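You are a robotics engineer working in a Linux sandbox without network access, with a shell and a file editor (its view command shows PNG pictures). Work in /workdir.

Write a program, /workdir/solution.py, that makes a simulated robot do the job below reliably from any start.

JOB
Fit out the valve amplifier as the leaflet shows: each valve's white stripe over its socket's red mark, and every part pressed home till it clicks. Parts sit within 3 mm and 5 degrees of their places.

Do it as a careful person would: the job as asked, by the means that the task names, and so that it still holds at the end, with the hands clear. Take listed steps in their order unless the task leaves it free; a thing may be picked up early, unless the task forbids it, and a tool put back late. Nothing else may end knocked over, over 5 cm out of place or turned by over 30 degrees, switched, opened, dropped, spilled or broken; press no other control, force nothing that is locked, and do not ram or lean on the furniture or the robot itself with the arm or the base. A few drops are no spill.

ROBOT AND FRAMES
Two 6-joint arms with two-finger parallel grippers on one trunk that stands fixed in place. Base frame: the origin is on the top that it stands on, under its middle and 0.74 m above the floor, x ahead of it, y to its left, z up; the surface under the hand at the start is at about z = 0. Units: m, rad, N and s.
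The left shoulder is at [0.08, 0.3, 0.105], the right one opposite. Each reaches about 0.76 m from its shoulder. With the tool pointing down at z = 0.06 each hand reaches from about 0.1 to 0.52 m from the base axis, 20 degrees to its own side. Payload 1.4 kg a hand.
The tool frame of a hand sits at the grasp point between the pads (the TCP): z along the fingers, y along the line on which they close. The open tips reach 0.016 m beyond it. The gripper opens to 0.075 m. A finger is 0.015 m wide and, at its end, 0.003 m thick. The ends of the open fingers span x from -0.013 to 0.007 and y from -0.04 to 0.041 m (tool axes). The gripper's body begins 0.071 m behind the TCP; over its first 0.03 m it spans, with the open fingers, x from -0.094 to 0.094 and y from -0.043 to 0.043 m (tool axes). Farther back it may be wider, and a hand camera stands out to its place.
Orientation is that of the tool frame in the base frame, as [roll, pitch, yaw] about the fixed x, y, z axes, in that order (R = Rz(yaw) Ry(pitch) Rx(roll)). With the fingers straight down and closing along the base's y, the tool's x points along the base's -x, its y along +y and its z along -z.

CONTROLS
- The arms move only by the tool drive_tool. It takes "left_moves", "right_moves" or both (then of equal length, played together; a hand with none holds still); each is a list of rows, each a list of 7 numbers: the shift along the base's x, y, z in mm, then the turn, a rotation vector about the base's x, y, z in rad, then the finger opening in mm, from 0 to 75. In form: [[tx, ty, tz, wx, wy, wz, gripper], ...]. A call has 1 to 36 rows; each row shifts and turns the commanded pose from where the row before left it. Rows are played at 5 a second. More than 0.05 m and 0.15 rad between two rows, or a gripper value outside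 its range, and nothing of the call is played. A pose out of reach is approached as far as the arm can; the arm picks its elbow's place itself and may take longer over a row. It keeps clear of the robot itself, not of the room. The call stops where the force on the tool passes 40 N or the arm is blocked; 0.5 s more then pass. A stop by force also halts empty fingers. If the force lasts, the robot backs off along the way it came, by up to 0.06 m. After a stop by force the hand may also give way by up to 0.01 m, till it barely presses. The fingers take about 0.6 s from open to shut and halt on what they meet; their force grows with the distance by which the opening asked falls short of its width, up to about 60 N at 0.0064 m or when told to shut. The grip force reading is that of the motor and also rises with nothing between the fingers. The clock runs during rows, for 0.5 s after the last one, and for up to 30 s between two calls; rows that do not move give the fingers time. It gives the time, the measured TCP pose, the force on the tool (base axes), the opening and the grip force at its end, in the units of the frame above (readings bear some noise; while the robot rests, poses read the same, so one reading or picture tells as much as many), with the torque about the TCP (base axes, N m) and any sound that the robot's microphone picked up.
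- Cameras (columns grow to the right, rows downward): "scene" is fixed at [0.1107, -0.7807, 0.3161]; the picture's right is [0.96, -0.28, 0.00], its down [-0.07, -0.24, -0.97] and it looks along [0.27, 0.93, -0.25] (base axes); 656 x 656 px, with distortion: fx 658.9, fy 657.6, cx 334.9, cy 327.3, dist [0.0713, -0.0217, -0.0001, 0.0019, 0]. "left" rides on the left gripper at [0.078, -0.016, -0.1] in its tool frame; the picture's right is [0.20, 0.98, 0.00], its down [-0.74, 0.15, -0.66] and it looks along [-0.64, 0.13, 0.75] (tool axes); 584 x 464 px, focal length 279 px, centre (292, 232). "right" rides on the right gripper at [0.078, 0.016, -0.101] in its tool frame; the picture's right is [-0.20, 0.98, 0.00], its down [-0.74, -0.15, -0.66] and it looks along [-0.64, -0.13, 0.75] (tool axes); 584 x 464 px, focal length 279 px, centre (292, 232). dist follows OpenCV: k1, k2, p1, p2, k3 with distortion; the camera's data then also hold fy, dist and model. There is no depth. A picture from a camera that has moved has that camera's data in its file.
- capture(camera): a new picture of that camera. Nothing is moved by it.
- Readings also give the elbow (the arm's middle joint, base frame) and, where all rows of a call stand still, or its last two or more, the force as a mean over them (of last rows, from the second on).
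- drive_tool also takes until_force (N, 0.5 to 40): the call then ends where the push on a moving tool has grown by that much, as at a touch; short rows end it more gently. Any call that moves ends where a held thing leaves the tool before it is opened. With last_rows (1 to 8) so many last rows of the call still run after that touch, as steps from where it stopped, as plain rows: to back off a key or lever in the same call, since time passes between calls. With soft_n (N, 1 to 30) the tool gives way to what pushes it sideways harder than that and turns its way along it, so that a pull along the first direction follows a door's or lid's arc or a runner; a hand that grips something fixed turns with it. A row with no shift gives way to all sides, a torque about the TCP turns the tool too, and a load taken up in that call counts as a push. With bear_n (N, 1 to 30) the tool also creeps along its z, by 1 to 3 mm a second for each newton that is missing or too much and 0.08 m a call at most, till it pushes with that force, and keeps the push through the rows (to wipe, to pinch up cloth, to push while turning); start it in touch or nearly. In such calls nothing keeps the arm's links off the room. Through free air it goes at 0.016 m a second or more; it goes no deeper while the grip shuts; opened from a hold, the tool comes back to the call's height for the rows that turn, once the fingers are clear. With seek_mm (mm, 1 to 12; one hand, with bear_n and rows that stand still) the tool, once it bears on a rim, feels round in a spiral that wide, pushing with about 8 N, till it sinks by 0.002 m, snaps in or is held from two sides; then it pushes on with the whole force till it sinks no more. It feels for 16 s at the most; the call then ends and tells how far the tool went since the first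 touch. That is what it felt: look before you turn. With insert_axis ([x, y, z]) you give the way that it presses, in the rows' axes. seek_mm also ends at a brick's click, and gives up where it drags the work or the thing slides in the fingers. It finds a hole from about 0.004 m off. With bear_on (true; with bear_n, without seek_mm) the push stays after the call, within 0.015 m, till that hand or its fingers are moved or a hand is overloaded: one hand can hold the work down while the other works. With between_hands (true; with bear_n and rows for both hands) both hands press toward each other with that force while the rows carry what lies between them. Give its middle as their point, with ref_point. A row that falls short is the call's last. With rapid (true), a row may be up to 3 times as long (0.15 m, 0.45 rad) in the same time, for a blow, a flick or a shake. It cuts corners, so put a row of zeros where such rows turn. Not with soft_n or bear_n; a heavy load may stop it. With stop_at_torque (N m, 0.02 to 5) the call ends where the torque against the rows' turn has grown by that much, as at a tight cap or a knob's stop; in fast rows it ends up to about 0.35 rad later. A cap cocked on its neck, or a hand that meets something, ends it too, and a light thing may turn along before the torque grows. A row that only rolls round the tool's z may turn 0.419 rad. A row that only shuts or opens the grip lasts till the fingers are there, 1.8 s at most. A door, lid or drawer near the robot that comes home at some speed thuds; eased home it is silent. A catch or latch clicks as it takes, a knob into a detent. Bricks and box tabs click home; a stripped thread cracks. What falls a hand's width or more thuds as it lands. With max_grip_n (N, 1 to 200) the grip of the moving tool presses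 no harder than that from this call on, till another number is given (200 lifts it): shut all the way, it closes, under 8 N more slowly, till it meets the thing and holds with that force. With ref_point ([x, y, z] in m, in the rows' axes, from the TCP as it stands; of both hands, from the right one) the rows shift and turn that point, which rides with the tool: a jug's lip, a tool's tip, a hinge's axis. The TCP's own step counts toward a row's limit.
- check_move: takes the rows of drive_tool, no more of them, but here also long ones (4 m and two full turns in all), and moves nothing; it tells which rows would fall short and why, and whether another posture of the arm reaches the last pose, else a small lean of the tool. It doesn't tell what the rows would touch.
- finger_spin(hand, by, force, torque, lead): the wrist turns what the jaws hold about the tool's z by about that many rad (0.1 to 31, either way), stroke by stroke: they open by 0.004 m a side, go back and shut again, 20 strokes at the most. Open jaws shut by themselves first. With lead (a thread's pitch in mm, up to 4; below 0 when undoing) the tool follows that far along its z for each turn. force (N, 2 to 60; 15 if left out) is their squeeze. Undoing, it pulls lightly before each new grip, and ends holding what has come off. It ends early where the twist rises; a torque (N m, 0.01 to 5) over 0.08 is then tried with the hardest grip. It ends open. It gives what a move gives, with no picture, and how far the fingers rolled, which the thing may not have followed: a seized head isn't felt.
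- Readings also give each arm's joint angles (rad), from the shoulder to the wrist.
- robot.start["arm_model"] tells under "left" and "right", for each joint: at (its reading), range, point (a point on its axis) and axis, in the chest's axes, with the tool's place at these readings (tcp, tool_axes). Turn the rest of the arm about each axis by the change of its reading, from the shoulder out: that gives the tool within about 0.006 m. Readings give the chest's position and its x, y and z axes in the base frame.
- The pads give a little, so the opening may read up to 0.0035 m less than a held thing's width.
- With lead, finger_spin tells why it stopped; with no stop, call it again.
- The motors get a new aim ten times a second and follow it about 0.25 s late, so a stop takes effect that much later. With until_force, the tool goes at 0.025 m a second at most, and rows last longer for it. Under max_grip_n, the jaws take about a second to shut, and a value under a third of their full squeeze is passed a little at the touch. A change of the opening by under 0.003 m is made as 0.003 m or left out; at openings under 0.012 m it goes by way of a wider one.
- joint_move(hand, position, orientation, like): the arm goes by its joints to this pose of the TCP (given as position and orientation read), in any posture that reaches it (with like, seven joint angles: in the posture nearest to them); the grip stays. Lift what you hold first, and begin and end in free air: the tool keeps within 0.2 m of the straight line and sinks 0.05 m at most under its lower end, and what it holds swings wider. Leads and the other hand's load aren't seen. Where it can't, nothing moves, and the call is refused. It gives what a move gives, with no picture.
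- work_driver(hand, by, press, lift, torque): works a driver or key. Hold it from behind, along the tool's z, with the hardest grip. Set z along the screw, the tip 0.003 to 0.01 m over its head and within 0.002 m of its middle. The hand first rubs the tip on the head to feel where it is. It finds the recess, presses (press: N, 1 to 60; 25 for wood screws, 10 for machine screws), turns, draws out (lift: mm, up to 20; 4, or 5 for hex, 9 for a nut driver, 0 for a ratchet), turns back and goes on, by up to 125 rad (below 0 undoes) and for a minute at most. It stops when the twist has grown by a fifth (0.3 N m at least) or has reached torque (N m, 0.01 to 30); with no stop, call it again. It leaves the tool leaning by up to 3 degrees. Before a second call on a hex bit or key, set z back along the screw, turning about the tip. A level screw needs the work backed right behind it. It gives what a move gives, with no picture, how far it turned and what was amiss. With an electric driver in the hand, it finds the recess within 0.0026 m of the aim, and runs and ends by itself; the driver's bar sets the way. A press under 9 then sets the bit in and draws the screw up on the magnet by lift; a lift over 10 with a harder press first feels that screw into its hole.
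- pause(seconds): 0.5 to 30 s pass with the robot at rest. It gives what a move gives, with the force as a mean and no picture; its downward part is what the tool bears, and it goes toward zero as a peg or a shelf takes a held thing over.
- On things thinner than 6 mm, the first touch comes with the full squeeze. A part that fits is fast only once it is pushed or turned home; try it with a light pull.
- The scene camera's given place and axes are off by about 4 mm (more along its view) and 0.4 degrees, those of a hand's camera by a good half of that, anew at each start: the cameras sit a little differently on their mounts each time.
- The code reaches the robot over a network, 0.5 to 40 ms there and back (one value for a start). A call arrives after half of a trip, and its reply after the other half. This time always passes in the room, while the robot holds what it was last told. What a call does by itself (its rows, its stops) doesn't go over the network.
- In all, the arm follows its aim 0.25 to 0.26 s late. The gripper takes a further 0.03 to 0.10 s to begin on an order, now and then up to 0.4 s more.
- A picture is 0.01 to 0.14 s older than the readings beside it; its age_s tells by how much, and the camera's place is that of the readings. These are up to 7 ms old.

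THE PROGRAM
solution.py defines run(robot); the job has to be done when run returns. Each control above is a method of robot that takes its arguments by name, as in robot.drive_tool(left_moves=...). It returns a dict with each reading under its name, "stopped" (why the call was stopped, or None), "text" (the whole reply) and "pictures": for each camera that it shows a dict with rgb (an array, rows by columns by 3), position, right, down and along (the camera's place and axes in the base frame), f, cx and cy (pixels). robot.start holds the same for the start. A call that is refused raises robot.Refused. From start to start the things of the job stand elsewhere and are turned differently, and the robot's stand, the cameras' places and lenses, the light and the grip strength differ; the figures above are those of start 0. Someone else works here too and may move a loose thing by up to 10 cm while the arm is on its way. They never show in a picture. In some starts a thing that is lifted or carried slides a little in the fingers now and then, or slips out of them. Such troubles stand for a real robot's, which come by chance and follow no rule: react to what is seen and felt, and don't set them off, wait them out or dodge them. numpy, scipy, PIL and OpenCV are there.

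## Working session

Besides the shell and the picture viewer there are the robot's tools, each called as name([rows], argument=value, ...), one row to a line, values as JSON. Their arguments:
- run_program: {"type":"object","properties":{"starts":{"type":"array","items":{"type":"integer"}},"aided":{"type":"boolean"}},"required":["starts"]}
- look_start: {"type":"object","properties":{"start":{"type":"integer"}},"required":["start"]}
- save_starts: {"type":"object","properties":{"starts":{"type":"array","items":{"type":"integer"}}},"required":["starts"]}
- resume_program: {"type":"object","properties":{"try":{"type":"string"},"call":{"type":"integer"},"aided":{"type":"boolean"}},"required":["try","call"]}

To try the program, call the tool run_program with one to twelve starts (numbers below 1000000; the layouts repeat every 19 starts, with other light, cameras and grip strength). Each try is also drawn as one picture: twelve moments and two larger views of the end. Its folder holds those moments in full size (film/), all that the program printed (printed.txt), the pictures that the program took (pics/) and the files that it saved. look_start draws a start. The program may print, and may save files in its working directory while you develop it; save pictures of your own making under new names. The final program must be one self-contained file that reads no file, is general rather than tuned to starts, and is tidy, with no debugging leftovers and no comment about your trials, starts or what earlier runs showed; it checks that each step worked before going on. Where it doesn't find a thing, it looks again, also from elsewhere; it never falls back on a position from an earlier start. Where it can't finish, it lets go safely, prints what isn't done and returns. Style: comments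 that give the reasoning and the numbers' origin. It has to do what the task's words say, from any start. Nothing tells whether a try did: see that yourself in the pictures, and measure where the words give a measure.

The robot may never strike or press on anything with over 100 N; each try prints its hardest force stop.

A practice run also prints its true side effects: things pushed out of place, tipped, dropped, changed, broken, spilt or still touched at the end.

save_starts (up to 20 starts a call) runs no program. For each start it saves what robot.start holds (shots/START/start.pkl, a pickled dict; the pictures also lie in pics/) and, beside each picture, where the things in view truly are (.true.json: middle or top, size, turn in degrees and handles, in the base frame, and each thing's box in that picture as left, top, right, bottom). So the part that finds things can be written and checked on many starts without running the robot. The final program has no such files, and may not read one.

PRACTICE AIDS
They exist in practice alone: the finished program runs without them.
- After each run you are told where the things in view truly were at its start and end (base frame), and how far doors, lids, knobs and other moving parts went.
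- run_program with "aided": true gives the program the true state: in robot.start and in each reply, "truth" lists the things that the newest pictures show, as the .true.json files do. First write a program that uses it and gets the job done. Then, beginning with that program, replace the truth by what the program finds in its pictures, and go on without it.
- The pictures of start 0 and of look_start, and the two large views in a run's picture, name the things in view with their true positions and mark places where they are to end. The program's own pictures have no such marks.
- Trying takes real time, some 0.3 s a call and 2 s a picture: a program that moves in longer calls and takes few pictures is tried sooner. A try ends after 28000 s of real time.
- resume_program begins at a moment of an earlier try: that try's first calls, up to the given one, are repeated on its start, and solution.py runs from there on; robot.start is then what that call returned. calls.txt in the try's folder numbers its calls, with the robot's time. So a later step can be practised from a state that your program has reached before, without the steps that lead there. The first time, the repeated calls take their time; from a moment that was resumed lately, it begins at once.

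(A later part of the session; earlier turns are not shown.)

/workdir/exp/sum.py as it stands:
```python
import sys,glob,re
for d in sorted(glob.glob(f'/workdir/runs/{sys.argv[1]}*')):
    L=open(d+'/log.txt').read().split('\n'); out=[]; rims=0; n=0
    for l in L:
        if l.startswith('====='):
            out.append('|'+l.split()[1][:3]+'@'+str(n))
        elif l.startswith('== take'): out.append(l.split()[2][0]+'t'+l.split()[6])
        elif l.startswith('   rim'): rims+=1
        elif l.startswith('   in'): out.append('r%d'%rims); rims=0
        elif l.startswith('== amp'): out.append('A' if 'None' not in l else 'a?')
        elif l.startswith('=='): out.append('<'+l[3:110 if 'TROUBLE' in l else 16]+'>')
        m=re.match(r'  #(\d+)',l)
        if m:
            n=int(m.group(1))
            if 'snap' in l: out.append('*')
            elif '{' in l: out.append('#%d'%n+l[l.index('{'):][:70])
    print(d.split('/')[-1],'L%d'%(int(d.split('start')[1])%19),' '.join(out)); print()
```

run_program(starts=[140,141,142,143,144,145], aided=true)

```text
start 140: the program ran to its end; ended at 619 s after 310 calls; force stops 0; side effects: none; picture: runs/035_start140/film.png
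truly, at the start (base frame, m): valve amplifier middle [0.32, 0.173, 0.048], turned -102.0 degrees; large valve middle [0.467, 0.398, 0.059], turned -90.0 degrees; large valve middle [0.397, 0.398, 0.059], turned -90.0 degrees; small valve middle [0.327, 0.398, 0.044], turned -90.0 degrees; shield can middle [0.325, -0.145, 0.047], turned -90.0 degrees; valve guard middle [0.48, -0.145, 0.062], turned -90.0 degrees; valve guard middle [0.4, -0.145, 0.062], turned -90.0 degrees; volume knob middle [0.129, -0.158, 0.01], turned 112.0 degrees; balance knob middle [0.252, 0.399, 0.014], turned -90.0 degrees; teal t-shirt middle [0.369, -0.432, 0.05], its own corners (two of the hem, then the upper outer ends) [[0.326, -0.53, 0.006], [0.345, -0.498, 0.005], [0.409, -0.528, 0.035], [0.394, -0.528, 0.008]], the middle of its top edge [0.391, -0.373, 0.083], 12% lying open; washing basket middle [0.375, -0.428, 0.035], turned 180.0 degrees; guard tray middle [0.37, -0.145, 0.007], turned -90.0 degrees; valve tray middle [0.362, 0.398, 0.01], turned -90.0 degrees
truly, at the end (base frame, m): valve amplifier middle [0.32, 0.174, 0.048], turned -102.0 degrees; large valve middle [0.301, 0.108, 0.102], turned -102.0 degrees; large valve middle [0.331, 0.241, 0.102], turned -102.0 degrees; small valve middle [0.316, 0.175, 0.087], turned -102.0 degrees; shield can middle [0.316, 0.174, 0.089], turned -75.0 degrees; valve guard middle [0.302, 0.108, 0.104], turned -52.0 degrees; valve guard middle [0.331, 0.241, 0.104], turned -5.0 degrees; volume knob middle [0.258, 0.15, 0.059], turned -63.0 degrees; balance knob middle [0.273, 0.221, 0.059], turned 127.0 degrees; teal t-shirt middle [0.369, -0.432, 0.05], its own corners (two of the hem, then the upper outer ends) [[0.326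, -0.53, 0.006], [0.345, -0.498, 0.005], [0.409, -0.528, 0.035], [0.394, -0.528, 0.008]], the middle of its top edge [0.391, -0.373, 0.083], 12% lying open; washing basket middle [0.375, -0.428, 0.035], turned 180.0 degrees; valve tray middle [0.362, 0.398, 0.01], turned -90.0 degrees; guard tray middle [0.37, -0.145, 0.007], turned -90.0 degrees
All parts have clicked home.

start 141: the program ran to its end; ended at 796 s after 426 calls; force stops 0; side effects: none; picture: runs/035_start141/film.png
truly, at the start (base frame, m): valve amplifier middle [0.317, 0.012, 0.048], turned -164.0 degrees; large valve middle [0.461, 0.268, 0.059], turned -83.0 degrees; large valve middle [0.391, 0.259, 0.059], turned -83.0 degrees; small valve middle [0.322, 0.251, 0.044], turned -83.0 degrees; shield can middle [0.31, -0.261, 0.047], turned -83.0 degrees; valve guard middle [0.464, -0.243, 0.062], turned -83.0 degrees; valve guard middle [0.384, -0.25, 0.062], turned -84.0 degrees; volume knob middle [0.226, -0.357, 0.01], turned 5.0 degrees; balance knob middle [0.247, 0.242, 0.014], turned -83.0 degrees; guard tray middle [0.355, -0.256, 0.007], turned -83.0 degrees; valve tray middle [0.356, 0.255, 0.01], turned -83.0 degrees; teal t-shirt middle [0.369, -0.532, 0.05], its own corners (two of the hem, then the upper outer ends) [[0.326, -0.63, 0.006], [0.345, -0.598, 0.005], [0.409, -0.628, 0.035], [0.394, -0.628, 0.008]], the middle of its top edge [0.391, -0.473, 0.083], 12% lying open; washing basket middle [0.375, -0.528, 0.035], turned 180.0 degrees; amplifier leaflet middle [0.629, 0.035, 0.133], turned -90.0 degrees
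truly, at the end (base frame, m): valve amplifier middle [0.316, 0.012, 0.048], turned -164.0 degrees; large valve middle [0.25, -0.002, 0.102], turned -164.0 degrees; large valve middle [0.38, 0.035, 0.102], turned -164.0 degrees; small valve middle [0.316, 0.016, 0.087], turned -164.0 degrees; shield can middle [0.315, 0.016, 0.089], turned -74.0 degrees; valve guard middle [0.25, -0.002, 0.104], turned 15.0 degrees; valve guard middle [0.381, 0.035, 0.104], turned -36.0 degrees; volume knob middle [0.267, 0.056, 0.059], turned -150.0 degrees; balance knob middle [0.336, 0.076, 0.059], turned -5.0 degrees; teal t-shirt middle [0.373, -0.537, 0.05], its own corners (two of the hem, then the upper outer ends) [[0.33, -0.636, 0.006], [0.349, -0.604, 0.005], [0.413, -0.634, 0.035], [0.399, -0.633, 0.008]], the middle of its top edge [0.394, -0.478, 0.082], 13% lying open; washing basket middle [0.379, -0.534, 0.035], turned -180.0 degrees; valve tray middle [0.356, 0.255, 0.01], turned -83.0 degrees; guard tray middle [0.354, -0.253, 0.007], turned -84.0 degrees
Looking again, since the volume knob has slid in the fingers.
Looking again, since the volume knob has slid in the fingers.
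All parts have clicked home.

start 142: the program ran to its end; ended at 631 s after 320 calls; force stops 0; side effects: none; picture: runs/035_start142/film.png
truly, at the start (base frame, m): valve amplifier middle [0.374, 0.005, 0.048], turned 8.0 degrees; large valve middle [0.452, 0.305, 0.059], turned -94.0 degrees; large valve middle [0.382, 0.309, 0.059], turned -94.0 degrees; small valve middle [0.312, 0.314, 0.044], turned -94.0 degrees; shield can middle [0.316, -0.25, 0.047], turned -85.0 degrees; valve guard middle [0.471, -0.237, 0.062], turned -85.0 degrees; valve guard middle [0.389, -0.243, 0.062], turned -91.0 degrees; volume knob middle [0.251, -0.255, 0.014], turned -85.0 degrees; balance knob middle [0.237, 0.318, 0.014], turned -94.0 degrees; valve tray middle [0.347, 0.312, 0.01], turned -94.0 degrees; guard tray middle [0.361, -0.246, 0.007], turned -85.0 degrees; teal t-shirt middle [0.369, -0.532, 0.05], its own corners (two of the hem, then the upper outer ends) [[0.326, -0.63, 0.006], [0.345, -0.598, 0.005], [0.409, -0.628, 0.035], [0.394, -0.628, 0.008]], the middle of its top edge [0.391, -0.473, 0.083], 12% lying open; washing basket middle [0.375, -0.528, 0.035], turned 180.0 degrees; amplifier leaflet middle [0.625, 0.03, 0.133], turned -90.0 degrees
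truly, at the end (base frame, m): valve amplifier middle [0.374, 0.005, 0.048], turned 8.0 degrees; large valve middle [0.441, 0.011, 0.102], turned 8.0 degrees; large valve middle [0.307, -0.009, 0.102], turned 8.0 degrees; shield can middle [0.374, 0.001, 0.089], turned 13.0 degrees; valve guard middle [0.441, 0.011, 0.104], turned -35.0 degrees; valve guard middle [0.307, -0.009, 0.104], turned -52.0 degrees; volume knob middle [0.417, -0.046, 0.059], turned -76.0 degrees; balance knob middle [0.346, -0.056, 0.059], turned -144.0 degrees; teal t-shirt middle [0.369, -0.532, 0.05], its own corners (two of the hem, then the upper outer ends) [[0.326, -0.63, 0.006], [0.345, -0.598, 0.005], [0.409, -0.628, 0.035], [0.394, -0.628, 0.008]], the middle of its top edge [0.391, -0.473, 0.083], 12% lying open; valve tray middle [0.347, 0.312, 0.01], turned -94.0 degrees; washing basket middle [0.375, -0.528, 0.035], turned 180.0 degrees; guard tray middle [0.361, -0.246, 0.007], turned -85.0 degrees
All parts have clicked home.

start 143: the program ran to its end; ended at 631 s after 326 calls; force stops 0; side effects: none; picture: runs/035_start143/film.png
truly, at the start (base frame, m): valve amplifier middle [0.325, 0.083, 0.048], turned -45.0 degrees; large valve middle [0.446, 0.391, 0.059], turned -81.0 degrees; large valve middle [0.376, 0.38, 0.059], turned -81.0 degrees; small valve middle [0.307, 0.369, 0.044], turned -81.0 degrees; shield can middle [0.325, -0.145, 0.047], turned -90.0 degrees; valve guard middle [0.48, -0.145, 0.062], turned -90.0 degrees; valve guard middle [0.4, -0.145, 0.062], turned -90.0 degrees; balance knob middle [0.233, 0.356, 0.014], turned -81.0 degrees; valve tray middle [0.342, 0.374, 0.01], turned -81.0 degrees; teal t-shirt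 middle [0.369, -0.432, 0.05], its own corners (two of the hem, then the upper outer ends) [[0.326, -0.53, 0.006], [0.345, -0.498, 0.005], [0.409, -0.528, 0.035], [0.394, -0.528, 0.008]], the middle of its top edge [0.391, -0.373, 0.083], 12% lying open; washing basket middle [0.375, -0.428, 0.035], turned 180.0 degrees; guard tray middle [0.37, -0.145, 0.007], turned -90.0 degrees; amplifier leaflet middle [0.625, 0.13, 0.133], turned -90.0 degrees
truly, at the end (base frame, m): valve amplifier middle [0.325, 0.083, 0.048], turned -45.0 degrees; large valve middle [0.37, 0.032, 0.102], turned -45.0 degrees; large valve middle [0.274, 0.128, 0.102], turned -45.0 degrees; small valve middle [0.322, 0.08, 0.087], turned -45.0 degrees; shield can middle [0.322, 0.08, 0.089], turned -45.0 degrees; valve guard middle [0.37, 0.032, 0.104], turned -15.0 degrees; valve guard middle [0.274, 0.128, 0.104], turned -44.0 degrees; volume knob middle [0.311, 0.018, 0.059], turned -72.0 degrees; balance knob middle [0.26, 0.069, 0.059], turned 115.0 degrees; teal t-shirt middle [0.369, -0.432, 0.05], its own corners (two of the hem, then the upper outer ends) [[0.326, -0.53, 0.006], [0.345, -0.498, 0.005], [0.409, -0.528, 0.035], [0.394, -0.528, 0.008]], the middle of its top edge [0.391, -0.373, 0.083], 12% lying open; valve tray middle [0.342, 0.374, 0.01], turned -81.0 degrees; washing basket middle [0.375, -0.428, 0.035], turned 180.0 degrees; guard tray middle [0.37, -0.145, 0.007], turned -90.0 degrees
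All parts have clicked home.

start 144: the program ran to its end; ended at 629 s after 303 calls; force stops 0; side effects: none; picture: runs/035_start144/film.png
truly, at the start (base frame, m): valve amplifier middle [0.284, -0.011, 0.048], turned -130.0 degrees; large valve middle [0.445, 0.267, 0.059], turned -93.0 degrees; large valve middle [0.375, 0.27, 0.059], turned -93.0 degrees; small valve middle [0.305, 0.274, 0.044], turned -93.0 degrees; shield can middle [0.325, -0.287, 0.047], turned -85.0 degrees; valve guard middle [0.48, -0.275, 0.062], turned -85.0 degrees; valve guard middle [0.4, -0.281, 0.062], turned -85.0 degrees; volume knob middle [0.263, -0.32, 0.014], turned -51.0 degrees; balance knob middle [0.23, 0.278, 0.014], turned -93.0 degrees; valve tray middle [0.34, 0.272, 0.01], turned -93.0 degrees; guard tray middle [0.37, -0.284, 0.007], turned -85.0 degrees; teal t-shirt middle [0.369, -0.532, 0.05], its own corners (two of the hem, then the upper outer ends) [[0.326, -0.63, 0.006], [0.345, -0.598, 0.005], [0.409, -0.628, 0.035], [0.394, -0.628, 0.008]], the middle of its top edge [0.391, -0.473, 0.083], 12% lying open; washing basket middle [0.375, -0.528, 0.035], turned 180.0 degrees; amplifier leaflet middle [0.608, 0.026, 0.133], turned -90.0 degrees
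truly, at the end (base frame, m): valve amplifier middle [0.284, -0.011, 0.048], turned -130.0 degrees; large valve middle [0.237, -0.06, 0.102], turned -130.0 degrees; large valve middle [0.325, 0.044, 0.102], turned -130.0 degrees; shield can middle [0.281, -0.008, 0.089], turned -25.0 degrees; valve guard middle [0.237, -0.06, 0.104], turned 20.0 degrees; valve guard middle [0.325, 0.044, 0.104], turned -54.0 degrees; volume knob middle [0.218, -0.002, 0.059], turned -1.0 degrees; balance knob middle [0.265, 0.053, 0.059], turned -133.0 degrees; teal t-shirt middle [0.369, -0.532, 0.05], its own corners (two of the hem, then the upper outer ends) [[0.326, -0.63, 0.006], [0.345, -0.598, 0.005], [0.409, -0.628, 0.035], [0.394, -0.628, 0.008]], the middle of its top edge [0.391, -0.473, 0.083], 12% lying open; valve tray middle [0.34, 0.273, 0.01], turned -93.0 degrees; washing basket middle [0.375, -0.528, 0.035], turned 180.0 degrees; guard tray middle [0.37, -0.284, 0.007], turned -85.0 degrees
All parts have clicked home.

start 145: the program ran to its end; ended at 642 s after 320 calls; force stops 0; side effects: none; picture: runs/035_start145/film.png
truly, at the start (base frame, m): valve amplifier middle [0.281, 0.202, 0.048], turned 178.0 degrees; large valve middle [0.457, 0.385, 0.059], turned -92.0 degrees; large valve middle [0.387, 0.387, 0.059], turned -92.0 degrees; small valve middle [0.317, 0.389, 0.044], turned -92.0 degrees; shield can middle [0.371, -0.181, 0.047], turned -90.0 degrees; valve guard middle [0.526, -0.181, 0.062], turned -90.0 degrees; valve guard middle [0.446, -0.181, 0.062], turned -90.0 degrees; volume knob middle [0.117, -0.145, 0.01], turned -79.0 degrees; balance knob middle [0.242, 0.392, 0.014], turned -92.0 degrees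; teal t-shirt middle [0.369, -0.432, 0.05], its own corners (two of the hem, then the upper outer ends) [[0.326, -0.53, 0.006], [0.345, -0.498, 0.005], [0.409, -0.528, 0.035], [0.394, -0.528, 0.008]], the middle of its top edge [0.391, -0.373, 0.083], 12% lying open; guard tray middle [0.416, -0.181, 0.007], turned -90.0 degrees; washing basket middle [0.375, -0.428, 0.035], turned 180.0 degrees; valve tray middle [0.352, 0.388, 0.01], turned -92.0 degrees; heat sink middle [0.35, 0.55, -0.221], turned -90.0 degrees; memory module middle [0.45, 0.575, -0.217], turned -90.0 degrees; drive tray middle [0.445, 0.48, -0.228], turned -90.0 degrees
truly, at the end (base frame, m): valve amplifier middle [0.281, 0.202, 0.048], turned 178.0 degrees; large valve middle [0.213, 0.208, 0.102], turned 178.0 degrees; large valve middle [0.35, 0.203, 0.102], turned 178.0 degrees; small valve middle [0.281, 0.206, 0.087], turned 178.0 degrees; shield can middle [0.281, 0.206, 0.089], turned -2.0 degrees; valve guard middle [0.213, 0.208, 0.104], turned -21.0 degrees; valve guard middle [0.349, 0.204, 0.104], turned -21.0 degrees; volume knob middle [0.247, 0.259, 0.059], turned -21.0 degrees; balance knob middle [0.319, 0.257, 0.059], turned 67.0 degrees; teal t-shirt middle [0.369, -0.432, 0.05], its own corners (two of the hem, then the upper outer ends) [[0.326, -0.53, 0.006], [0.345, -0.498, 0.005], [0.409, -0.528, 0.035], [0.394, -0.528, 0.008]], the middle of its top edge [0.391, -0.373, 0.083], 12% lying open; washing basket middle [0.375, -0.428, 0.035], turned 180.0 degrees; valve tray middle [0.352, 0.388, 0.01], turned -92.0 degrees; guard tray middle [0.416, -0.181, 0.007], turned -90.0 degrees; amplifier leaflet middle [0.629, 0.206, 0.133], turned -91.0 degrees
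All parts have clicked home.
```

```bash
cd /workdir && python3 exp/sum.py 035 | cut -c1-600; awk '/===== volume/{f=1} f{print}' runs/035_start141/log.txt | cut -c1-160 | grep -v "large val\|guard\|shield\|small\|amplif\|brass" | head -90
```

```text
035_start140 L7 A |fir@31 lt30 r0 * |sec@62 lt30 r0 * |sma@94 lt30 r0 * |shi@127 lt35 r0 * |fir@160 lt50 r0 * |sec@195 rt45 r0 * |bal@227 lt-15 r3 * |vol@270 lt-15 r0 * <cpu 131 325>

035_start141 L8 A |fir@35 lt30 r0 * |sec@67 lt30 r2 * |sma@105 lt55 r0 * |shi@142 rt35 r0 * |fir@175 rt45 r0 * |sec@207 rt40 r0 * |bal@244 lt-10 r0 * |vol@278 rt5 <TROUBLE ('the volume knob has slid in the fingers',) ['run', 'fit_part', 'take', 'check_hold']> |vol@316 rt5 <TROUBLE ('the volume knob has slid in the fingers',) ['run', 'fit_part', 'take', 'check_hold']> |vol@356 <relay spots 1> rt35 lt-15 r0 * <cpu 170 342>

035_start142 L9 A |fir@35 lt40 r0 * |sec@66 lt55 r1 * |sma@100 lt25 r1 * |shi@137 rt40 r0 * |fir@171 rt40 r0 * |sec@206 rt50 r2 * |bal@245 lt10 r0 * |vol@278 rt-5 r1 * <cpu 133 361>

035_start143 L10 A |fir@31 lt35 r0 * |sec@61 lt30 r0 * |sma@95 lt60 r0 * |shi@125 rt45 r1 * |fir@162 lt50 r1 * |sec@202 rt45 r0 * |bal@237 lt0 r3 * |vol@287 lt-5 r0 * <cpu 148 320>

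035_start144 L11 A |fir@35 lt30 r0 * |sec@64 lt30 r1 * |sma@95 lt45 r0 * |shi@131 rt35 r1 * |fir@168 rt40 r0 * |sec@201 rt40 r2 * |bal@240 lt-15 r0 * |vol@271 rt0 r0 * <cpu 154 339>

035_start145 L12 A |fir@39 lt30 r0 * |sec@71 lt25 r1 * |sma@107 lt25 r0 * |shi@142 rt50 r0 * |fir@173 rt60 r0 #202{'stopped': 'stopped in row 5 (right hand): the arm was blocked; the c * |sec@207 rt55 r0 #240{'stopped': 'stopped in row 5 (right hand): the arm was blocked; the c #241{'stopped': 'stopped in row 11 (right hand): the arm was blocked; the  * |bal@246 lt0 r2 * |vol@286 lt0 r0 * <cpu 136 357>

===== volume knob t=525
== take right cost 2.2 tilt 5 heading 30 put 270
  #279 l 5 [337.5  79.5 130.1] F [-0.3 -0.3 -1.1] w32.8 
  #280 l 17 [266.  388.9 267.2] F [-0.4 -0.5 -3.7] w32.8 
  #281 r 5 [229.4  55.2 202.1] F [-0.2 -1.7 -1.9] w52.6 
  #282 r 20 [ 225.8 -354.2   71.8] F [0.1 1.5 1. ] w52.6 
  #283 r 3 [ 224.1 -353.6   53. ] F [-1.1  0.  -0.2] w52.6 
  see #284 r silver kn 0.74 57  sur [-0.  -0.1 -1.2  1.   0.2 -0. ] [ 232.8 -353.1    0.5] y-0.0 l0.1 | T [ 226. -357.    0.] 5.0 1
  #285 r 3 [ 223.6 -353.4   40.1] F [0.2 0.  0.3] w52.6 
  #286 r 3 [ 223.2 -353.8   27.8] F [0.3 0.1 2.6] w52.6 
  see #287 r silver kn 0.68 52  sur [-0.9 -0.1  0.5  0.6  0.3 -0. ] [ 232.6 -353.2    0.7] y0.0 l0.2 | T [ 226. -357.    0.] 5.0 1
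  #288 r 2 [ 223.3 -354.2   27.3] F [-0.5  0.7 11.6] w52.6 
  #289 r 2 [ 223.7 -354.    27.1] F [-1.8  0.7 14.9] w52.6 
  #290 r 2 [ 223.9 -354.3   27. ] F [ 0.3 -0.7 17.8] w52.6 
  #291 r 2 [ 224.  -354.1   26.9] F [ 1.1 -0.4 18.5] w52.6 
  #292 r 2 [ 224.  -354.2   26.7] F [ 1.  -0.7 22.9] w52.6 
  #293 r 2 [ 222.6 -353.3   26.9] F [-0.1  0.1 22.5] w30.7 
  #294 r 4 [ 224.1 -353.2   40.4] F [ 0.  -0.3 -0.5] w30.7 
  see #295 r silver kn 0.75 58  sur [ 0.8  0.1 -1.3  0.6  0.3  0. ] rel [153.8 387.  -36.4] y162.7 l0.9 T [152.9 384.7 -36. ] y171 l1
== TROUBLE ('the volume knob has slid in the fingers',) ['run', 'fit_part', 'take', 'check_hold']
  #296 r 3 [ 224.8 -354.    50. ] F [-1.4  0.3 -1. ] w30.7 
  #297 r 5 [ 225.5 -353.7   50.3] F [-0.6 -0.3  0.3] w30.7 
  see #298 r silver kn 0.70 54  sur [ 0.4  0.1 -0.6  0.2  0.   0. ] rel [152.3 388.  -26.3] y162.9 l0.7 T [151.3 386.2 -26. ] y171 l1
  #299 r 3 [ 224.5 -354.    28.3] F [ 0.2 -0.1  0.5] w30.7 
  #300 r 6 [ 224.8 -353.8   27.6] F [ 1.1 -0.3  6.7] w30.7 
  #301 r 6 [ 224.9 -353.5   27.5] F [ 0.5 -0.7  7.8] w30.7 
  #302 r 6 [ 224.9 -353.5   27.5] F [ 1.  -0.6  8. ] w30.7 
  #303 r 9 [ 224.7 -354.2   27.7] F [-1.3  0.6  4.5] w30.7 
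  #304 r 3 [ 224.7 -353.3   27.9] F [0.8 0.2 1.7] w30.7 
  #305 r 2 [ 224.9 -353.5   28. ] F [ 0.9 -0.7  0.7] w40.6 
  #306 r 4 [ 225.7 -354.1   45.2] F [-0.1  0.  -0.6] w40.6 
  #307 r 3 [ 225.6 -354.4   61.4] F [ 1.  -0.1 -1.1] w40.6 
  #308 r 13 [ 255.5 -401.7  262.9] F [ 0.7 -0.2  0.1] w40.6 
  #309 l 19 [251.3 126.7 197.1] F [0.  0.3 1.6] w0.0 
  evid silver 1 0.03 [ 511. -137.] rival 0.02
  #311 l 19 [267.7 390.2 269.4] F [-0.7 -0.5 -2.1] w0.0 
  #312 r 26 [ 81.5   3.  191.9] F [0.5 1.1 1.5] w0.0 
  evid silver 2 0.03 [ 511. -137.] rival 0.02
  #314 r 23 [ 240.5 -225.3  190.8] F [0.3 0.  0.5] w0.0 
  evid silver 3 0.17 [ 232. -356.] rival 0.01
  #316 r 9 [ 253.1 -330.9  189.5] F [0.  1.1 0.2] w0.0 
  evid silver 4 0.36 [ 232. -356.] rival 0.01
  see #317 r silver kn 0.78 55  sur [ 1.9  3.3 -1.9 -0.1  0.2  0. ] [ 233.6 -352.7    1. ] y-0.0 l0.0 | T [ 227. -357.    0.] 7.0 0
  see #315 r silver kn 0.74 57  sur [-0.7  1.1  0.2 -0.3  0.2  0. ] [ 233.5 -352.3    1.1] y-0.0 l0.1 | T [ 227. -357.    0.] 7.0 0
  see #310 l silver kn 0.57 44  sur [ 0.   0.9 -2.5  0.  -0.   0. ] [ 233.6 -352.2    0.8] y-0.0 l0.1 | T [ 227. -357.    0.] 7.0 0
===== volume knob t=599
== take right cost 3.3 tilt 5 heading 260 put 270
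  #318 r 14 [ 229.2 -352.8   71.4] F [ 0.4 -0.5 -0.3] w53.4 
  #319 r 3 [ 228.9 -353.4   50.7] F [-0.3  0.2  1.3] w53.4 
  see #320 r silver kn 0.67 51  sur [-0.2  0.2 -0.6  0.1  0.7  0. ] [ 233.7 -352.1    0.5] y-0.0 l0.1 | T [ 227. -357.    0.] 7.0 0
  #321 r 2 [ 229.9 -353.7   39.2] F [0.7 0.5 0.5] w53.4 
  #322 r 3 [ 230.  -353.3   28.9] F [-1.5  1.   4.3] w53.3 
  see #323 r silver kn 0.73 56  sur [0.  0.3 0.2 0.1 0.6 0. ] [ 233.7 -352.     0.6] y-0.0 l0.2 | T [ 227. -357.    0.] 7.0 0
  #324 r 2 [ 237.9 -356.5   24.6] F [-1.4  1.3  8. ] w53.3 
  #325 r 2 [ 237.8 -356.8   24.6] F [-2.2  1.6  9.1] w53.3 
  #326 r 2 [ 237.7 -356.6   24.1] F [-1.5  2.3 11.2] w53.3 
  #327 r 2 [ 237.9 -356.3   23.9] F [-1.4  3.2 11.8] w53.3 
  #328 r 2 [ 237.8 -356.    23.1] F [-2.   1.7 13.6] w53.3 
  #329 r 2 [ 239.7 -355.9   21.6] F [-1.3  1.5 12.6] w30.7 
  #330 r 4 [ 230.3 -352.    37.2] F [ 0.7  0.5 -0.8] w30.7 
  see #331 r silver kn 0.59 45  sur [-0.2 -1.8 -0.9  0.9 -1.3  0.1] rel [152.9 384.8 -35.8] y163.4 l3.4 T [151.4 383.  -36. ] y170 l4
== TROUBLE ('the volume knob has slid in the fingers',) ['run', 'fit_part', 'take', 'check_hold']
  #332 r 3 [ 223.7 -349.6   48. ] F [-0.8  0.5 -1.3] w30.7 
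  #333 r 5 [ 226.7 -352.4   48.2] F [-0.3  0.4 -0.4] w30.7 
  see #334 r silver kn 0.60 46  sur [-0.  -0.7 -0.9  0.2 -0.6  0. ] rel [156.4 386.1 -24.5] y163.1 l1.2 T [154.6 383.1 -24. ] y169 l2
  #335 r 3 [ 227.1 -351.4   24.7] F [ 0.2 -0.2  0.7] w30.7 
  #336 r 2 [ 228.  -351.    24.4] F [ 0.2 -0.4 -0.5] w30.7 
  #337 r 2 [ 228.9 -351.5   24.3] F [ 0.  -0.2  0.2] w30.7 
  #338 r 2 [ 229.4 -351.9   24.5] F [ 0.8 -0.3  0. ] w30.7 
  #339 r 2 [ 229.3 -352.1   25.5] F [-0.1  0.8  0. ] w30.7 
  #340 r 6 [ 227.6 -352.8   22.6] F [ 0.6 -0.8  1. ] w30.7 
  #341 r 6 [ 227.6 -353.2   22.4] F [0.6 0.1 4.6] w30.7 
  #342 r 6 [ 227.6 -353.2   22.4] F [ 0.6 -0.3  4.3] w30.7 
  #343 r 9 [ 229.4 -353.3   22.8] F [0.8 0.6 0.1] w30.7 
  #344 r 3 [ 229.5 -352.9   22.8] F [-0.6  0.   0.6] w30.7 
  #345 r 2 [ 229.1 -352.    22.9] F [-0.6 -0.5 -0.6] w40.6 
  #346 r 4 [ 228.  -353.4   45.1] F [-1.   0.9 -2. ] w40.6 
  #347 r 3 [ 227.6 -352.8   64.7] F [-0.7  0.   1. ] w40.6 
  #348 r 16 [ 254.8 -400.1  263.3] F [ 0.7  0.7 -0.7] w40.6 
  #349 l 21 [198.1  84.6 196.6] F [0.8 0.  1.2] w0.0 
  evid silver 1 0.04 [ 430. -116.] rival 0.02
  #351 l 21 [267.2 389.4 266.5] F [ 0.1  0.7 -0.4] w0.0 
  #352 r 22 [ 82.7   2.1 190.9] F [ 0.6 -0.6 -0.7] w0.0 
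  evid silver 2 0.04 [ 430. -116.] rival 0.02
  #354 r 19 [ 241.3 -224.9  192.4] F [0.8 0.2 0.6] w0.0 
  evid silver 3 0.17 [ 232. -353.] rival 0.02
  #356 r 9 [ 252.8 -328.8  192. ] F [0.4 0.2 0.6] w0.0 
  evid silver 4 0.35 [ 232. -347.] rival 0.02
  see #357 r silver kn 0.78 53  sur [ 0.3 -3.5 -2.3 -0.1  0.3  0. ] [ 232.1 -349.8    1. ] y-0.0 l0.0 | T [ 225. -355.    0.] 5.0 0
  see #355 r silver kn 0.73 56  sur [-0.7  0.7  0.7 -0.1  0.3  0. ] [ 232.  -349.6    1.2] y-0.0 l0.1 | T [ 225. -355.    0.] 5.0 0
```

```bash
cd /workdir && wc -l src/* && cat exp/build.py && cat src/a_geometry.py src/g_arm.py
```

```text
   154 src/a_geometry.py
   248 src/b_edges.py
    46 src/b_maps.py
    49 src/c_hand.py
   168 src/d_things.py
    97 src/e_belief.py
    94 src/f_chain.py
   222 src/g_arm.py
   138 src/h_cell.py
   150 src/i_plan.py
   113 src/j_grasp.py
    48 src/j_views.py
   263 src/k_search.py
   146 src/l_task.py
   147 src/m_seat.py
    95 src/n_job.py
  2178 total
import glob,sys
src=''.join(open(f).read() for f in sorted(glob.glob('/workdir/src/[a-z]_*.py')))
for f in sys.argv[1:]: src+='\n\n'+open(f).read()
open('/workdir/solution.py','w').write(src)
compile(src,'solution.py','exec')
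import math
import re
from contextlib import suppress

import cv2
import numpy as np
from scipy.spatial.transform import Rotation

MM = 0.001
DEG = math.pi / 180
UP = np.array([0.0, 0.0, 1.0])


# ---------------------------------------------------------------- geometry
# A pose is a 4 x 4 matrix that takes a thing's own coordinates to its parent's.

def pose(position=(0, 0, 0), turn=None):
    out = np.eye(4)
    out[:3, 3] = position
    if turn is not None:
        out[:3, :3] = turn
    return out


def inverse(a):
    return pose(-a[:3, :3].T @ a[:3, 3], a[:3, :3].T)


def apply(a, points):
    return np.asarray(points) @ a[:3, :3].T + a[:3, 3]


def turn_by(vector):
    return cv2.Rodrigues(np.array(vector, float))[0]


def turn_vector(turn):
    return Rotation.from_matrix(turn).as_rotvec()


def about_z(angle):
    return turn_by([0, 0, angle])


def upright(x, y, z=0.0, yaw=0.0):
    return pose([x, y, z], about_z(yaw))


def raised(a, by):
    return pose(by * UP) @ a


def yaw_of(a):
    return math.atan2(a[1, 0] - a[0, 1], a[0, 0] + a[1, 1])


def wrap(angle):
    return (angle + math.pi) % (2 * math.pi) - math.pi


def length(v):
    return np.linalg.norm(v, axis=-1)


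def unit(v):
    return v / np.maximum(length(v), 1e-12)[..., None]


def nudge(step):
    """The pose that shifts by step[:3] and turns by the rotation vector step[3:]."""
    return pose(step[:3], turn_by(step[3:]))


def step_between(a, b):
    """The step, in a's own axes, for which a @ nudge(step) is b."""
    d = inverse(a) @ b
    return np.r_[d[:3, 3], turn_vector(d[:3, :3])]


class Solid:
    """An upright cylinder (one half width) or box (two) standing on the origin of its pose."""

    def __init__(self, place, half, height):
        self.place, self.half, self.height = place, np.atleast_1d(half), height

    def moved(self, by):
        return Solid(by @ self.place, self.half, self.height)

    def middle(self):
        return apply(self.place, self.height / 2 * UP)

    def size(self):
        """How far it reaches from its middle."""
        return math.hypot(*self.half, self.height / 2)

    def distance(self, points):
        p = (points - self.place[:3, 3]) @ self.place[:3, :3]
        rise = np.abs(p[..., 2] - self.height / 2) - self.height / 2
        if len(self.half) == 1:
            over = np.stack([np.hypot(p[..., 0], p[..., 1]) - self.half[0], rise], -1)
        else:
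            over = np.concatenate([np.abs(p[..., :2]) - self.half, rise[..., None]], -1)
        return length(np.maximum(over, 0)) + np.minimum(over.max(-1), 0)

    def hides(self, eye, points):
        """Which points lie behind the solid. One on its near surface does not."""
        back = inverse(self.place)
        start = apply(back, eye)
        ray = apply(back, points) - start
        ray = np.where(np.abs(ray) < 1e-9, 1e-9, ray)
        spans = [(-start[2] / ray[:, 2], (self.height - start[2]) / ray[:, 2])]
        if len(self.half) == 1:
            a, b = (ray[:, :2] ** 2).sum(1), ray[:, :2] @ start[:2]
            root = np.sqrt(np.maximum(b * b - a * (start[:2] @ start[:2] - self.half[0] ** 2), 0))
            spans.append(((-b - root) / a, (-b + root) / a))
        else:
            spans += [((-self.half[i] - start[i]) / ray[:, i], (self.half[i] - start[i]) / ray[:, i])
                      for i in (0, 1)]
        enter = np.maximum(np.max([np.minimum(*s) for s in spans], 0), 0)
        leave = np.minimum(np.min([np.maximum(*s) for s in spans], 0), 1)
        return (leave - enter) * length(ray) > 1.5 * MM


class Balls:
    """Something of an awkward shape, such as an arm, filled with balls."""

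    def __init__(self, centres, radii):
        self.centres, self.radii = centres, radii

    def moved(self, by):
        return Balls(apply(by, self.centres), self.radii)

    def hides(self, eye, points):
        ray, ahead = points - eye, self.centres - eye
        reach = length(ray)
        along = np.clip(ahead @ (ray / reach[:, None]).T, 0, reach)
        aside = (ahead ** 2).sum(1)[:, None] - 2 * along * (ahead @ (ray / reach[:, None]).T) + along ** 2
        return (aside < self.radii[:, None] ** 2).any(0)


def cylinder(x, y, radius, low, high):
    """In millimetres, as are the other shapes of the things."""
    return Solid(upright(x * MM, y * MM, low * MM), radius * MM, (high - low) * MM)


def box(x, y, half_x, half_y, low, high):
    return Solid(upright(x * MM, y * MM, low * MM), [half_x * MM, half_y * MM], (high - low) * MM)


def hidden(solids, eye, points):
    out = np.zeros(len(points), bool)
    for solid in solids:
        out |= solid.hides(eye, points)
    return out


# ---------------------------------------------------------------- an arm

class Trouble(Exception):
    """A step did not work out; the text says what was seen or felt."""


class NoWay(Trouble):
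    """No way to a pose was found, and nothing has moved."""


# How far the arm's foot, the joints' readings and the camera's mount are off at the outset, and
# what is left over when these are known. That rest changes with the posture.
FOOT_SHIFT, FOOT_TURN = np.array([7.0, 7.0, 2.5]), np.array([0.5, 0.8, 0.4])
OFFSET_SPREAD = np.diag((np.array([0.6, 0.6, 1.0, 2.0, 1.7, 3.2]) * DEG) ** 2)
LENS_SPREAD = spread_of(2.2, 0.3)
WOBBLE_SPREAD = spread_of(0.8, 0.22)
# Half the backlash of each joint. Those that gravity loads always rest on one side of theirs.
BACKLASH = np.array([0.16, 0.02, 0.04, 0.02, 0.05, 0.12]) * DEG
WIDE_OPEN = 75 * MM
# Enough for a firm push on a part; a valve's glass bears it.
GRIP_FORCE = 45.0
# N m a radian that a joint pushes with when it trails its aim, from pushes against a fixed thing.
STIFFNESS = np.array([80.0, 80.0, 80.0, 10.5, 10.5, 10.5])


class Arm:
    """Joint angles are true ones, as far as they are known, except read and aim: the motors' own."""

    def __init__(self, cell, side):
        self.cell, self.side, self.sign = cell, side, 1 if side == "left" else -1
        self.chain = Chain(cell.state, side)
        self.base = self.chain.points[0] * [1, 1, 0]
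        self.refused = np.zeros((0, 6))
        self.take_readings()
        self.blank = Picture(cell.state["pictures"][side])
        mount = inverse(self.chain.tool(self.read)) @ self.blank.read
        mask_own_hand(self.blank, mount, 0.0)
        self.foot = cell.belief.add(np.eye(4), spread_of(FOOT_SHIFT, FOOT_TURN, self.base))
        self.offsets = cell.belief.add(np.zeros(6), OFFSET_SPREAD)
        self.backlash = cell.belief.add(np.zeros(6), np.diag(BACKLASH ** 2))
        self.wobble = cell.belief.add(np.eye(4), WOBBLE_SPREAD)
        self.lens = cell.belief.add(mount, LENS_SPREAD)
        self.palm = palm_balls(mount[:3, 3])
        self.aim, self.lag = self.read, np.zeros(6)
        self.order, self.load, self.calibrations = WIDE_OPEN, None, 0
        # High up on its own side, out of the other's way.
        self.parking = pose(self.base + [0.2, 0.1 * self.sign, 0.27], tool_turn(25 * DEG * self.sign, 30 * DEG))
        self.parked = self.solve(self.parking)[0]

    def reading(self, name):
        return np.array(self.cell.state[f"{self.side}_{name}"])

    def take_readings(self):
        """The tool's pose is given more finely than the joints, so these are worked out from it."""
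        tool = pose(self.reading("position"), Rotation.from_euler("xyz", self.reading("orientation")).as_matrix())
        self.read = self.chain.solve(tool, self.reading("joint angles")[self.chain.real])[0][0]

    def opening(self):
        return float(self.reading("gripper_width"))

    def joints(self):
        return self.read + self.offsets.value + self.backlash.value

    def tool(self, joints):
        return self.foot.value @ self.chain.tool(joints) @ self.wobble.value

    def place(self):
        return self.tool(self.joints())

    def camera(self):
        return self.place() @ self.lens.value

    def unknowns(self):
        return [self.foot, self.offsets, self.backlash, self.wobble]

    def solve(self, goals, seeds=None):
        """Joint angles for true tool poses, and the angle left to a joint's end (-1: not met)."""
        joints, met = self.chain.solve(inverse(self.foot.value) @ goals @ inverse(self.wobble.value), seeds)
        return joints, np.where(met, self.chain.slack(joints - self.offsets.value), -1.0)

    def balls(self, joints, opening):
        """Centres and radii of balls that fill the arm: fingers first, then palm, then links."""
        links = self.foot.value @ self.chain.links(joints)
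        tool = links[..., 5, :, :] @ self.chain.rest_tool
        hand = np.vstack([finger_balls(opening), self.palm])
        centres = [hand[:, :3] @ np.swapaxes(tool[..., :3, :3], -1, -2) + tool[..., None, :3, 3]]
        at = self.chain.pivots(links)
        axis = links[..., 4, :3, :3] @ self.chain.axes[4]
        # The wrist's two motors, the forearm, and the outer part of the upper arm.
        wrist = [at[..., 4, :] + 0.035 * axis, at[..., 4, :], (at[..., 3, :] + at[..., 4, :]) / 2]
        bones = [at[..., a, :] + share * (at[..., b, :] - at[..., a, :])
                 for a, b in ((3, 2), (2, 1)) for share in np.linspace(0, 0.85, 6)]
        centres.append(np.stack(wrist + bones, -2))
        return np.concatenate(centres, -2), np.r_[hand[:, 3], np.full(len(wrist), 0.036), np.full(len(bones), 0.045)]

    def shape(self):
        return Balls(*self.balls(self.joints(), self.opening()))

    def rows(self, aims):
        """The steps of the tool from each of these postures to the next."""
        tools = self.chain.tool(aims)
        turns = [turn_vector(b[:3, :3] @ a[:3, :3].T) for a, b in zip(tools, tools[1:])]
        return np.c_[np.diff(tools[:, :3, 3], axis=0), np.reshape(turns, (-1, 3))]

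    def play(self, aims, rest=1, pace=40 * MM, **options):
        """Aims the motors at these postures, one to a row, with more between them where the tool
        would step farther than pace. Returns why the arm stopped, if it did."""
        before, aims = self.read, np.array([self.aim, *aims])
        counts = [1 + int(max(length(row[:3]), 0.3 * length(row[3:])) / pace) for row in self.rows(aims)]
        aims = np.vstack([aims[0]] + [np.linspace(a, b, count + 1)[1:] for a, b, count in zip(aims, aims[1:], counts)])
        rows = [[*map(float, np.r_[row[:3] / MM, row[3:]]), self.order / MM] for row in [*self.rows(aims), *np.zeros((rest, 6))]]
        for first in range(0, len(rows), 36):
            state = self.cell.drive(**{f"{self.side}_moves": rows[first:first + 36]}, **options)
            stop, short = state["stopped"], re.search(r"\(row (\d+): ([^;]*); short by ([\d.]+) m", state["text"])
            self.aim = self.read if stop else aims[-1]
            if short and not stop:
                # The motors keep the aim that they got to, partway through that row.
                row, stop = first + int(short[1]), short[2]
                way = row - min(1.0, float(short[3]) / MM / max(length(rows[row - 1][:3]), 1.0))
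                self.aim = np.array([np.interp(way, np.arange(len(aims)), angles) for angles in aims.T])
                self.refused = np.vstack([self.refused, self.aim])
            if stop:
                break
        self.forget(self.read - before)
        if self.load and ("left the tool" in str(stop) or self.opening() < 8 * MM):
            lost = self.unload()
            self.fingers(min(WIDE_OPEN, (2 * lost.kind.widest + 12) * MM))
            raise Trouble(f"the {lost.kind.name} has left the hand")
        return stop

    def unload(self):
        """The part in the hand is from now on taken to stand upright where the hand had it."""
        thing, place = self.load, self.load.place()
        self.load, thing.bearer = None, None
        self.cell.belief.reset(thing.own, upright(*place[:3, 3], yaw_of(place)), spread_of(1.5, np.array([0.2, 0.2, 2])))
        return thing

    def move(self, aims):
        """Plays a move through free air."""
        stop = self.play(aims)
        if stop:
            raise Trouble(f"the {self.side} arm stopped: {stop}")
        # Friction leaves the joints a little off by chance; a load keeps them off. Averaging tells which.
        self.lag = self.lag + 0.3 * (self.aim - self.read - self.lag)

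    def grips(self, kind):
        """The pads give up to 3.5 mm, and a valve's glass is 2 mm slimmer than its widest part."""
        return -6 * MM < self.opening() - 2 * kind.widest * MM < 4 * MM

    def forget(self, move):
        """What the pictures told of the passing errors holds the less, the more the joints move."""
        keep = 0.97 * math.exp(-length(move))
        self.cell.belief.fade(self.wobble, keep, WOBBLE_SPREAD)
        self.wobble.value = nudge(keep * step_between(np.eye(4), self.wobble.value))
        self.cell.belief.fade(self.backlash, 0.8 * np.exp(-np.abs(move) / BACKLASH), np.diag(BACKLASH ** 2) / 2)
        self.backlash.value = np.clip(self.backlash.value - move, -BACKLASH, BACKLASH)

    def aims_for(self, goals):
        joints, slack = self.solve(np.asarray(goals), self.joints())
        if slack.min() < 0:
            raise Trouble(f"the {self.side} arm does not reach")
        return joints - self.offsets.value + self.lag

    def follow(self, corners, gap):
        """Goes by the joints through these postures, slowly at the two ends and where the gap is small."""
        corners = np.array([self.aim + self.offsets.value - self.lag, *corners])
        path = np.vstack([np.linspace(a, b, 2 + int(np.abs(b - a).max() / 0.02)) for a, b in zip(corners, corners[1:])])
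        tools = self.chain.tool(path)
        turns = length(turn_vector(tools[1:, :3, :3] @ tools[:-1, :3, :3].transpose(0, 2, 1)))
        steps = np.maximum(length(np.diff(tools[:, :3, 3], axis=0)), 0.3 * turns) + 1e-9
        rows = np.r_[0, np.cumsum(steps / np.clip(1.5 * gap(path[1:]), 10 * MM, 35 * MM))]
        speeds = np.r_[0.4, 0.8, np.ones(int(rows[-1])), 0.8, 0.4]
        marks = rows[-1] * np.cumsum(speeds) / speeds.sum()
        self.move(np.array([np.interp(marks, rows, angles) for angles in path.T]).T - self.offsets.value + self.lag)

    def go(self, goal, pace=12 * MM):
        """Goes straight to a true pose of the tool."""
        here = self.place()
        step = step_between(here, goal)
        count = max(1, math.ceil(max(length(step[:3]), 0.3 * length(step[3:])) / pace))
        self.move(self.aims_for([here @ nudge(step * (i + 1) / count) for i in range(count)]))

    def rise(self, height):
        """Goes straight up by this much, or as far as the joints allow."""
        goals = np.array([raised(self.place(), lift) for lift in np.linspace(0, height, 12)])
        self.go(goals[np.argmin(np.r_[self.solve(goals[1:], self.joints())[1] > 0.01, False])])

    def settle(self, goal, point, within):
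        """Goes to a pose till a point of the tool's frame is within that distance of it sideways.

        Each move ends about 0.7 mm off by chance, so a few tries do more than fine corrections.
        """
        for _ in range(5):
            self.go(goal)
            miss = apply(self.place(), point) - apply(goal, point)
            if length(miss[:2]) < within and abs(miss[2]) < 2 * within:
                break

    def lead(self, joints, force):
        """How far the aims have to lead for the TCP to push straight down with this force.

        The wrist is far softer than the shoulder. A push that is simply aimed lower tips the hand
        and shoves it outward.
        """
        return -force * self.chain.slopes(self.chain.links(joints))[..., 2] / STIFFNESS

    def push(self, start, force, rows):
        """Pushes straight down with this force, below the motors' tool pose start."""
        sunk = self.chain.tool(self.read)[2, 3] - start[2, 3]
        joints = self.chain.solve(raised(start, sunk), self.read)[0][0]
        return self.play(np.linspace(self.aim, joints + self.lag + self.lead(joints, force), rows + 1)[1:], 2, 20 * MM)

    def ease_off(self, start):
        """Takes the strain out of the arm, so that it does not spring when the fingers open."""
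        self.push(start, 0.0, 7)
        self.play(np.linspace(self.aim, self.read, 3)[1:])

    def fingers(self, opening):
        self.order = opening
        self.play([], rest=2, max_grip_n=GRIP_FORCE)
```

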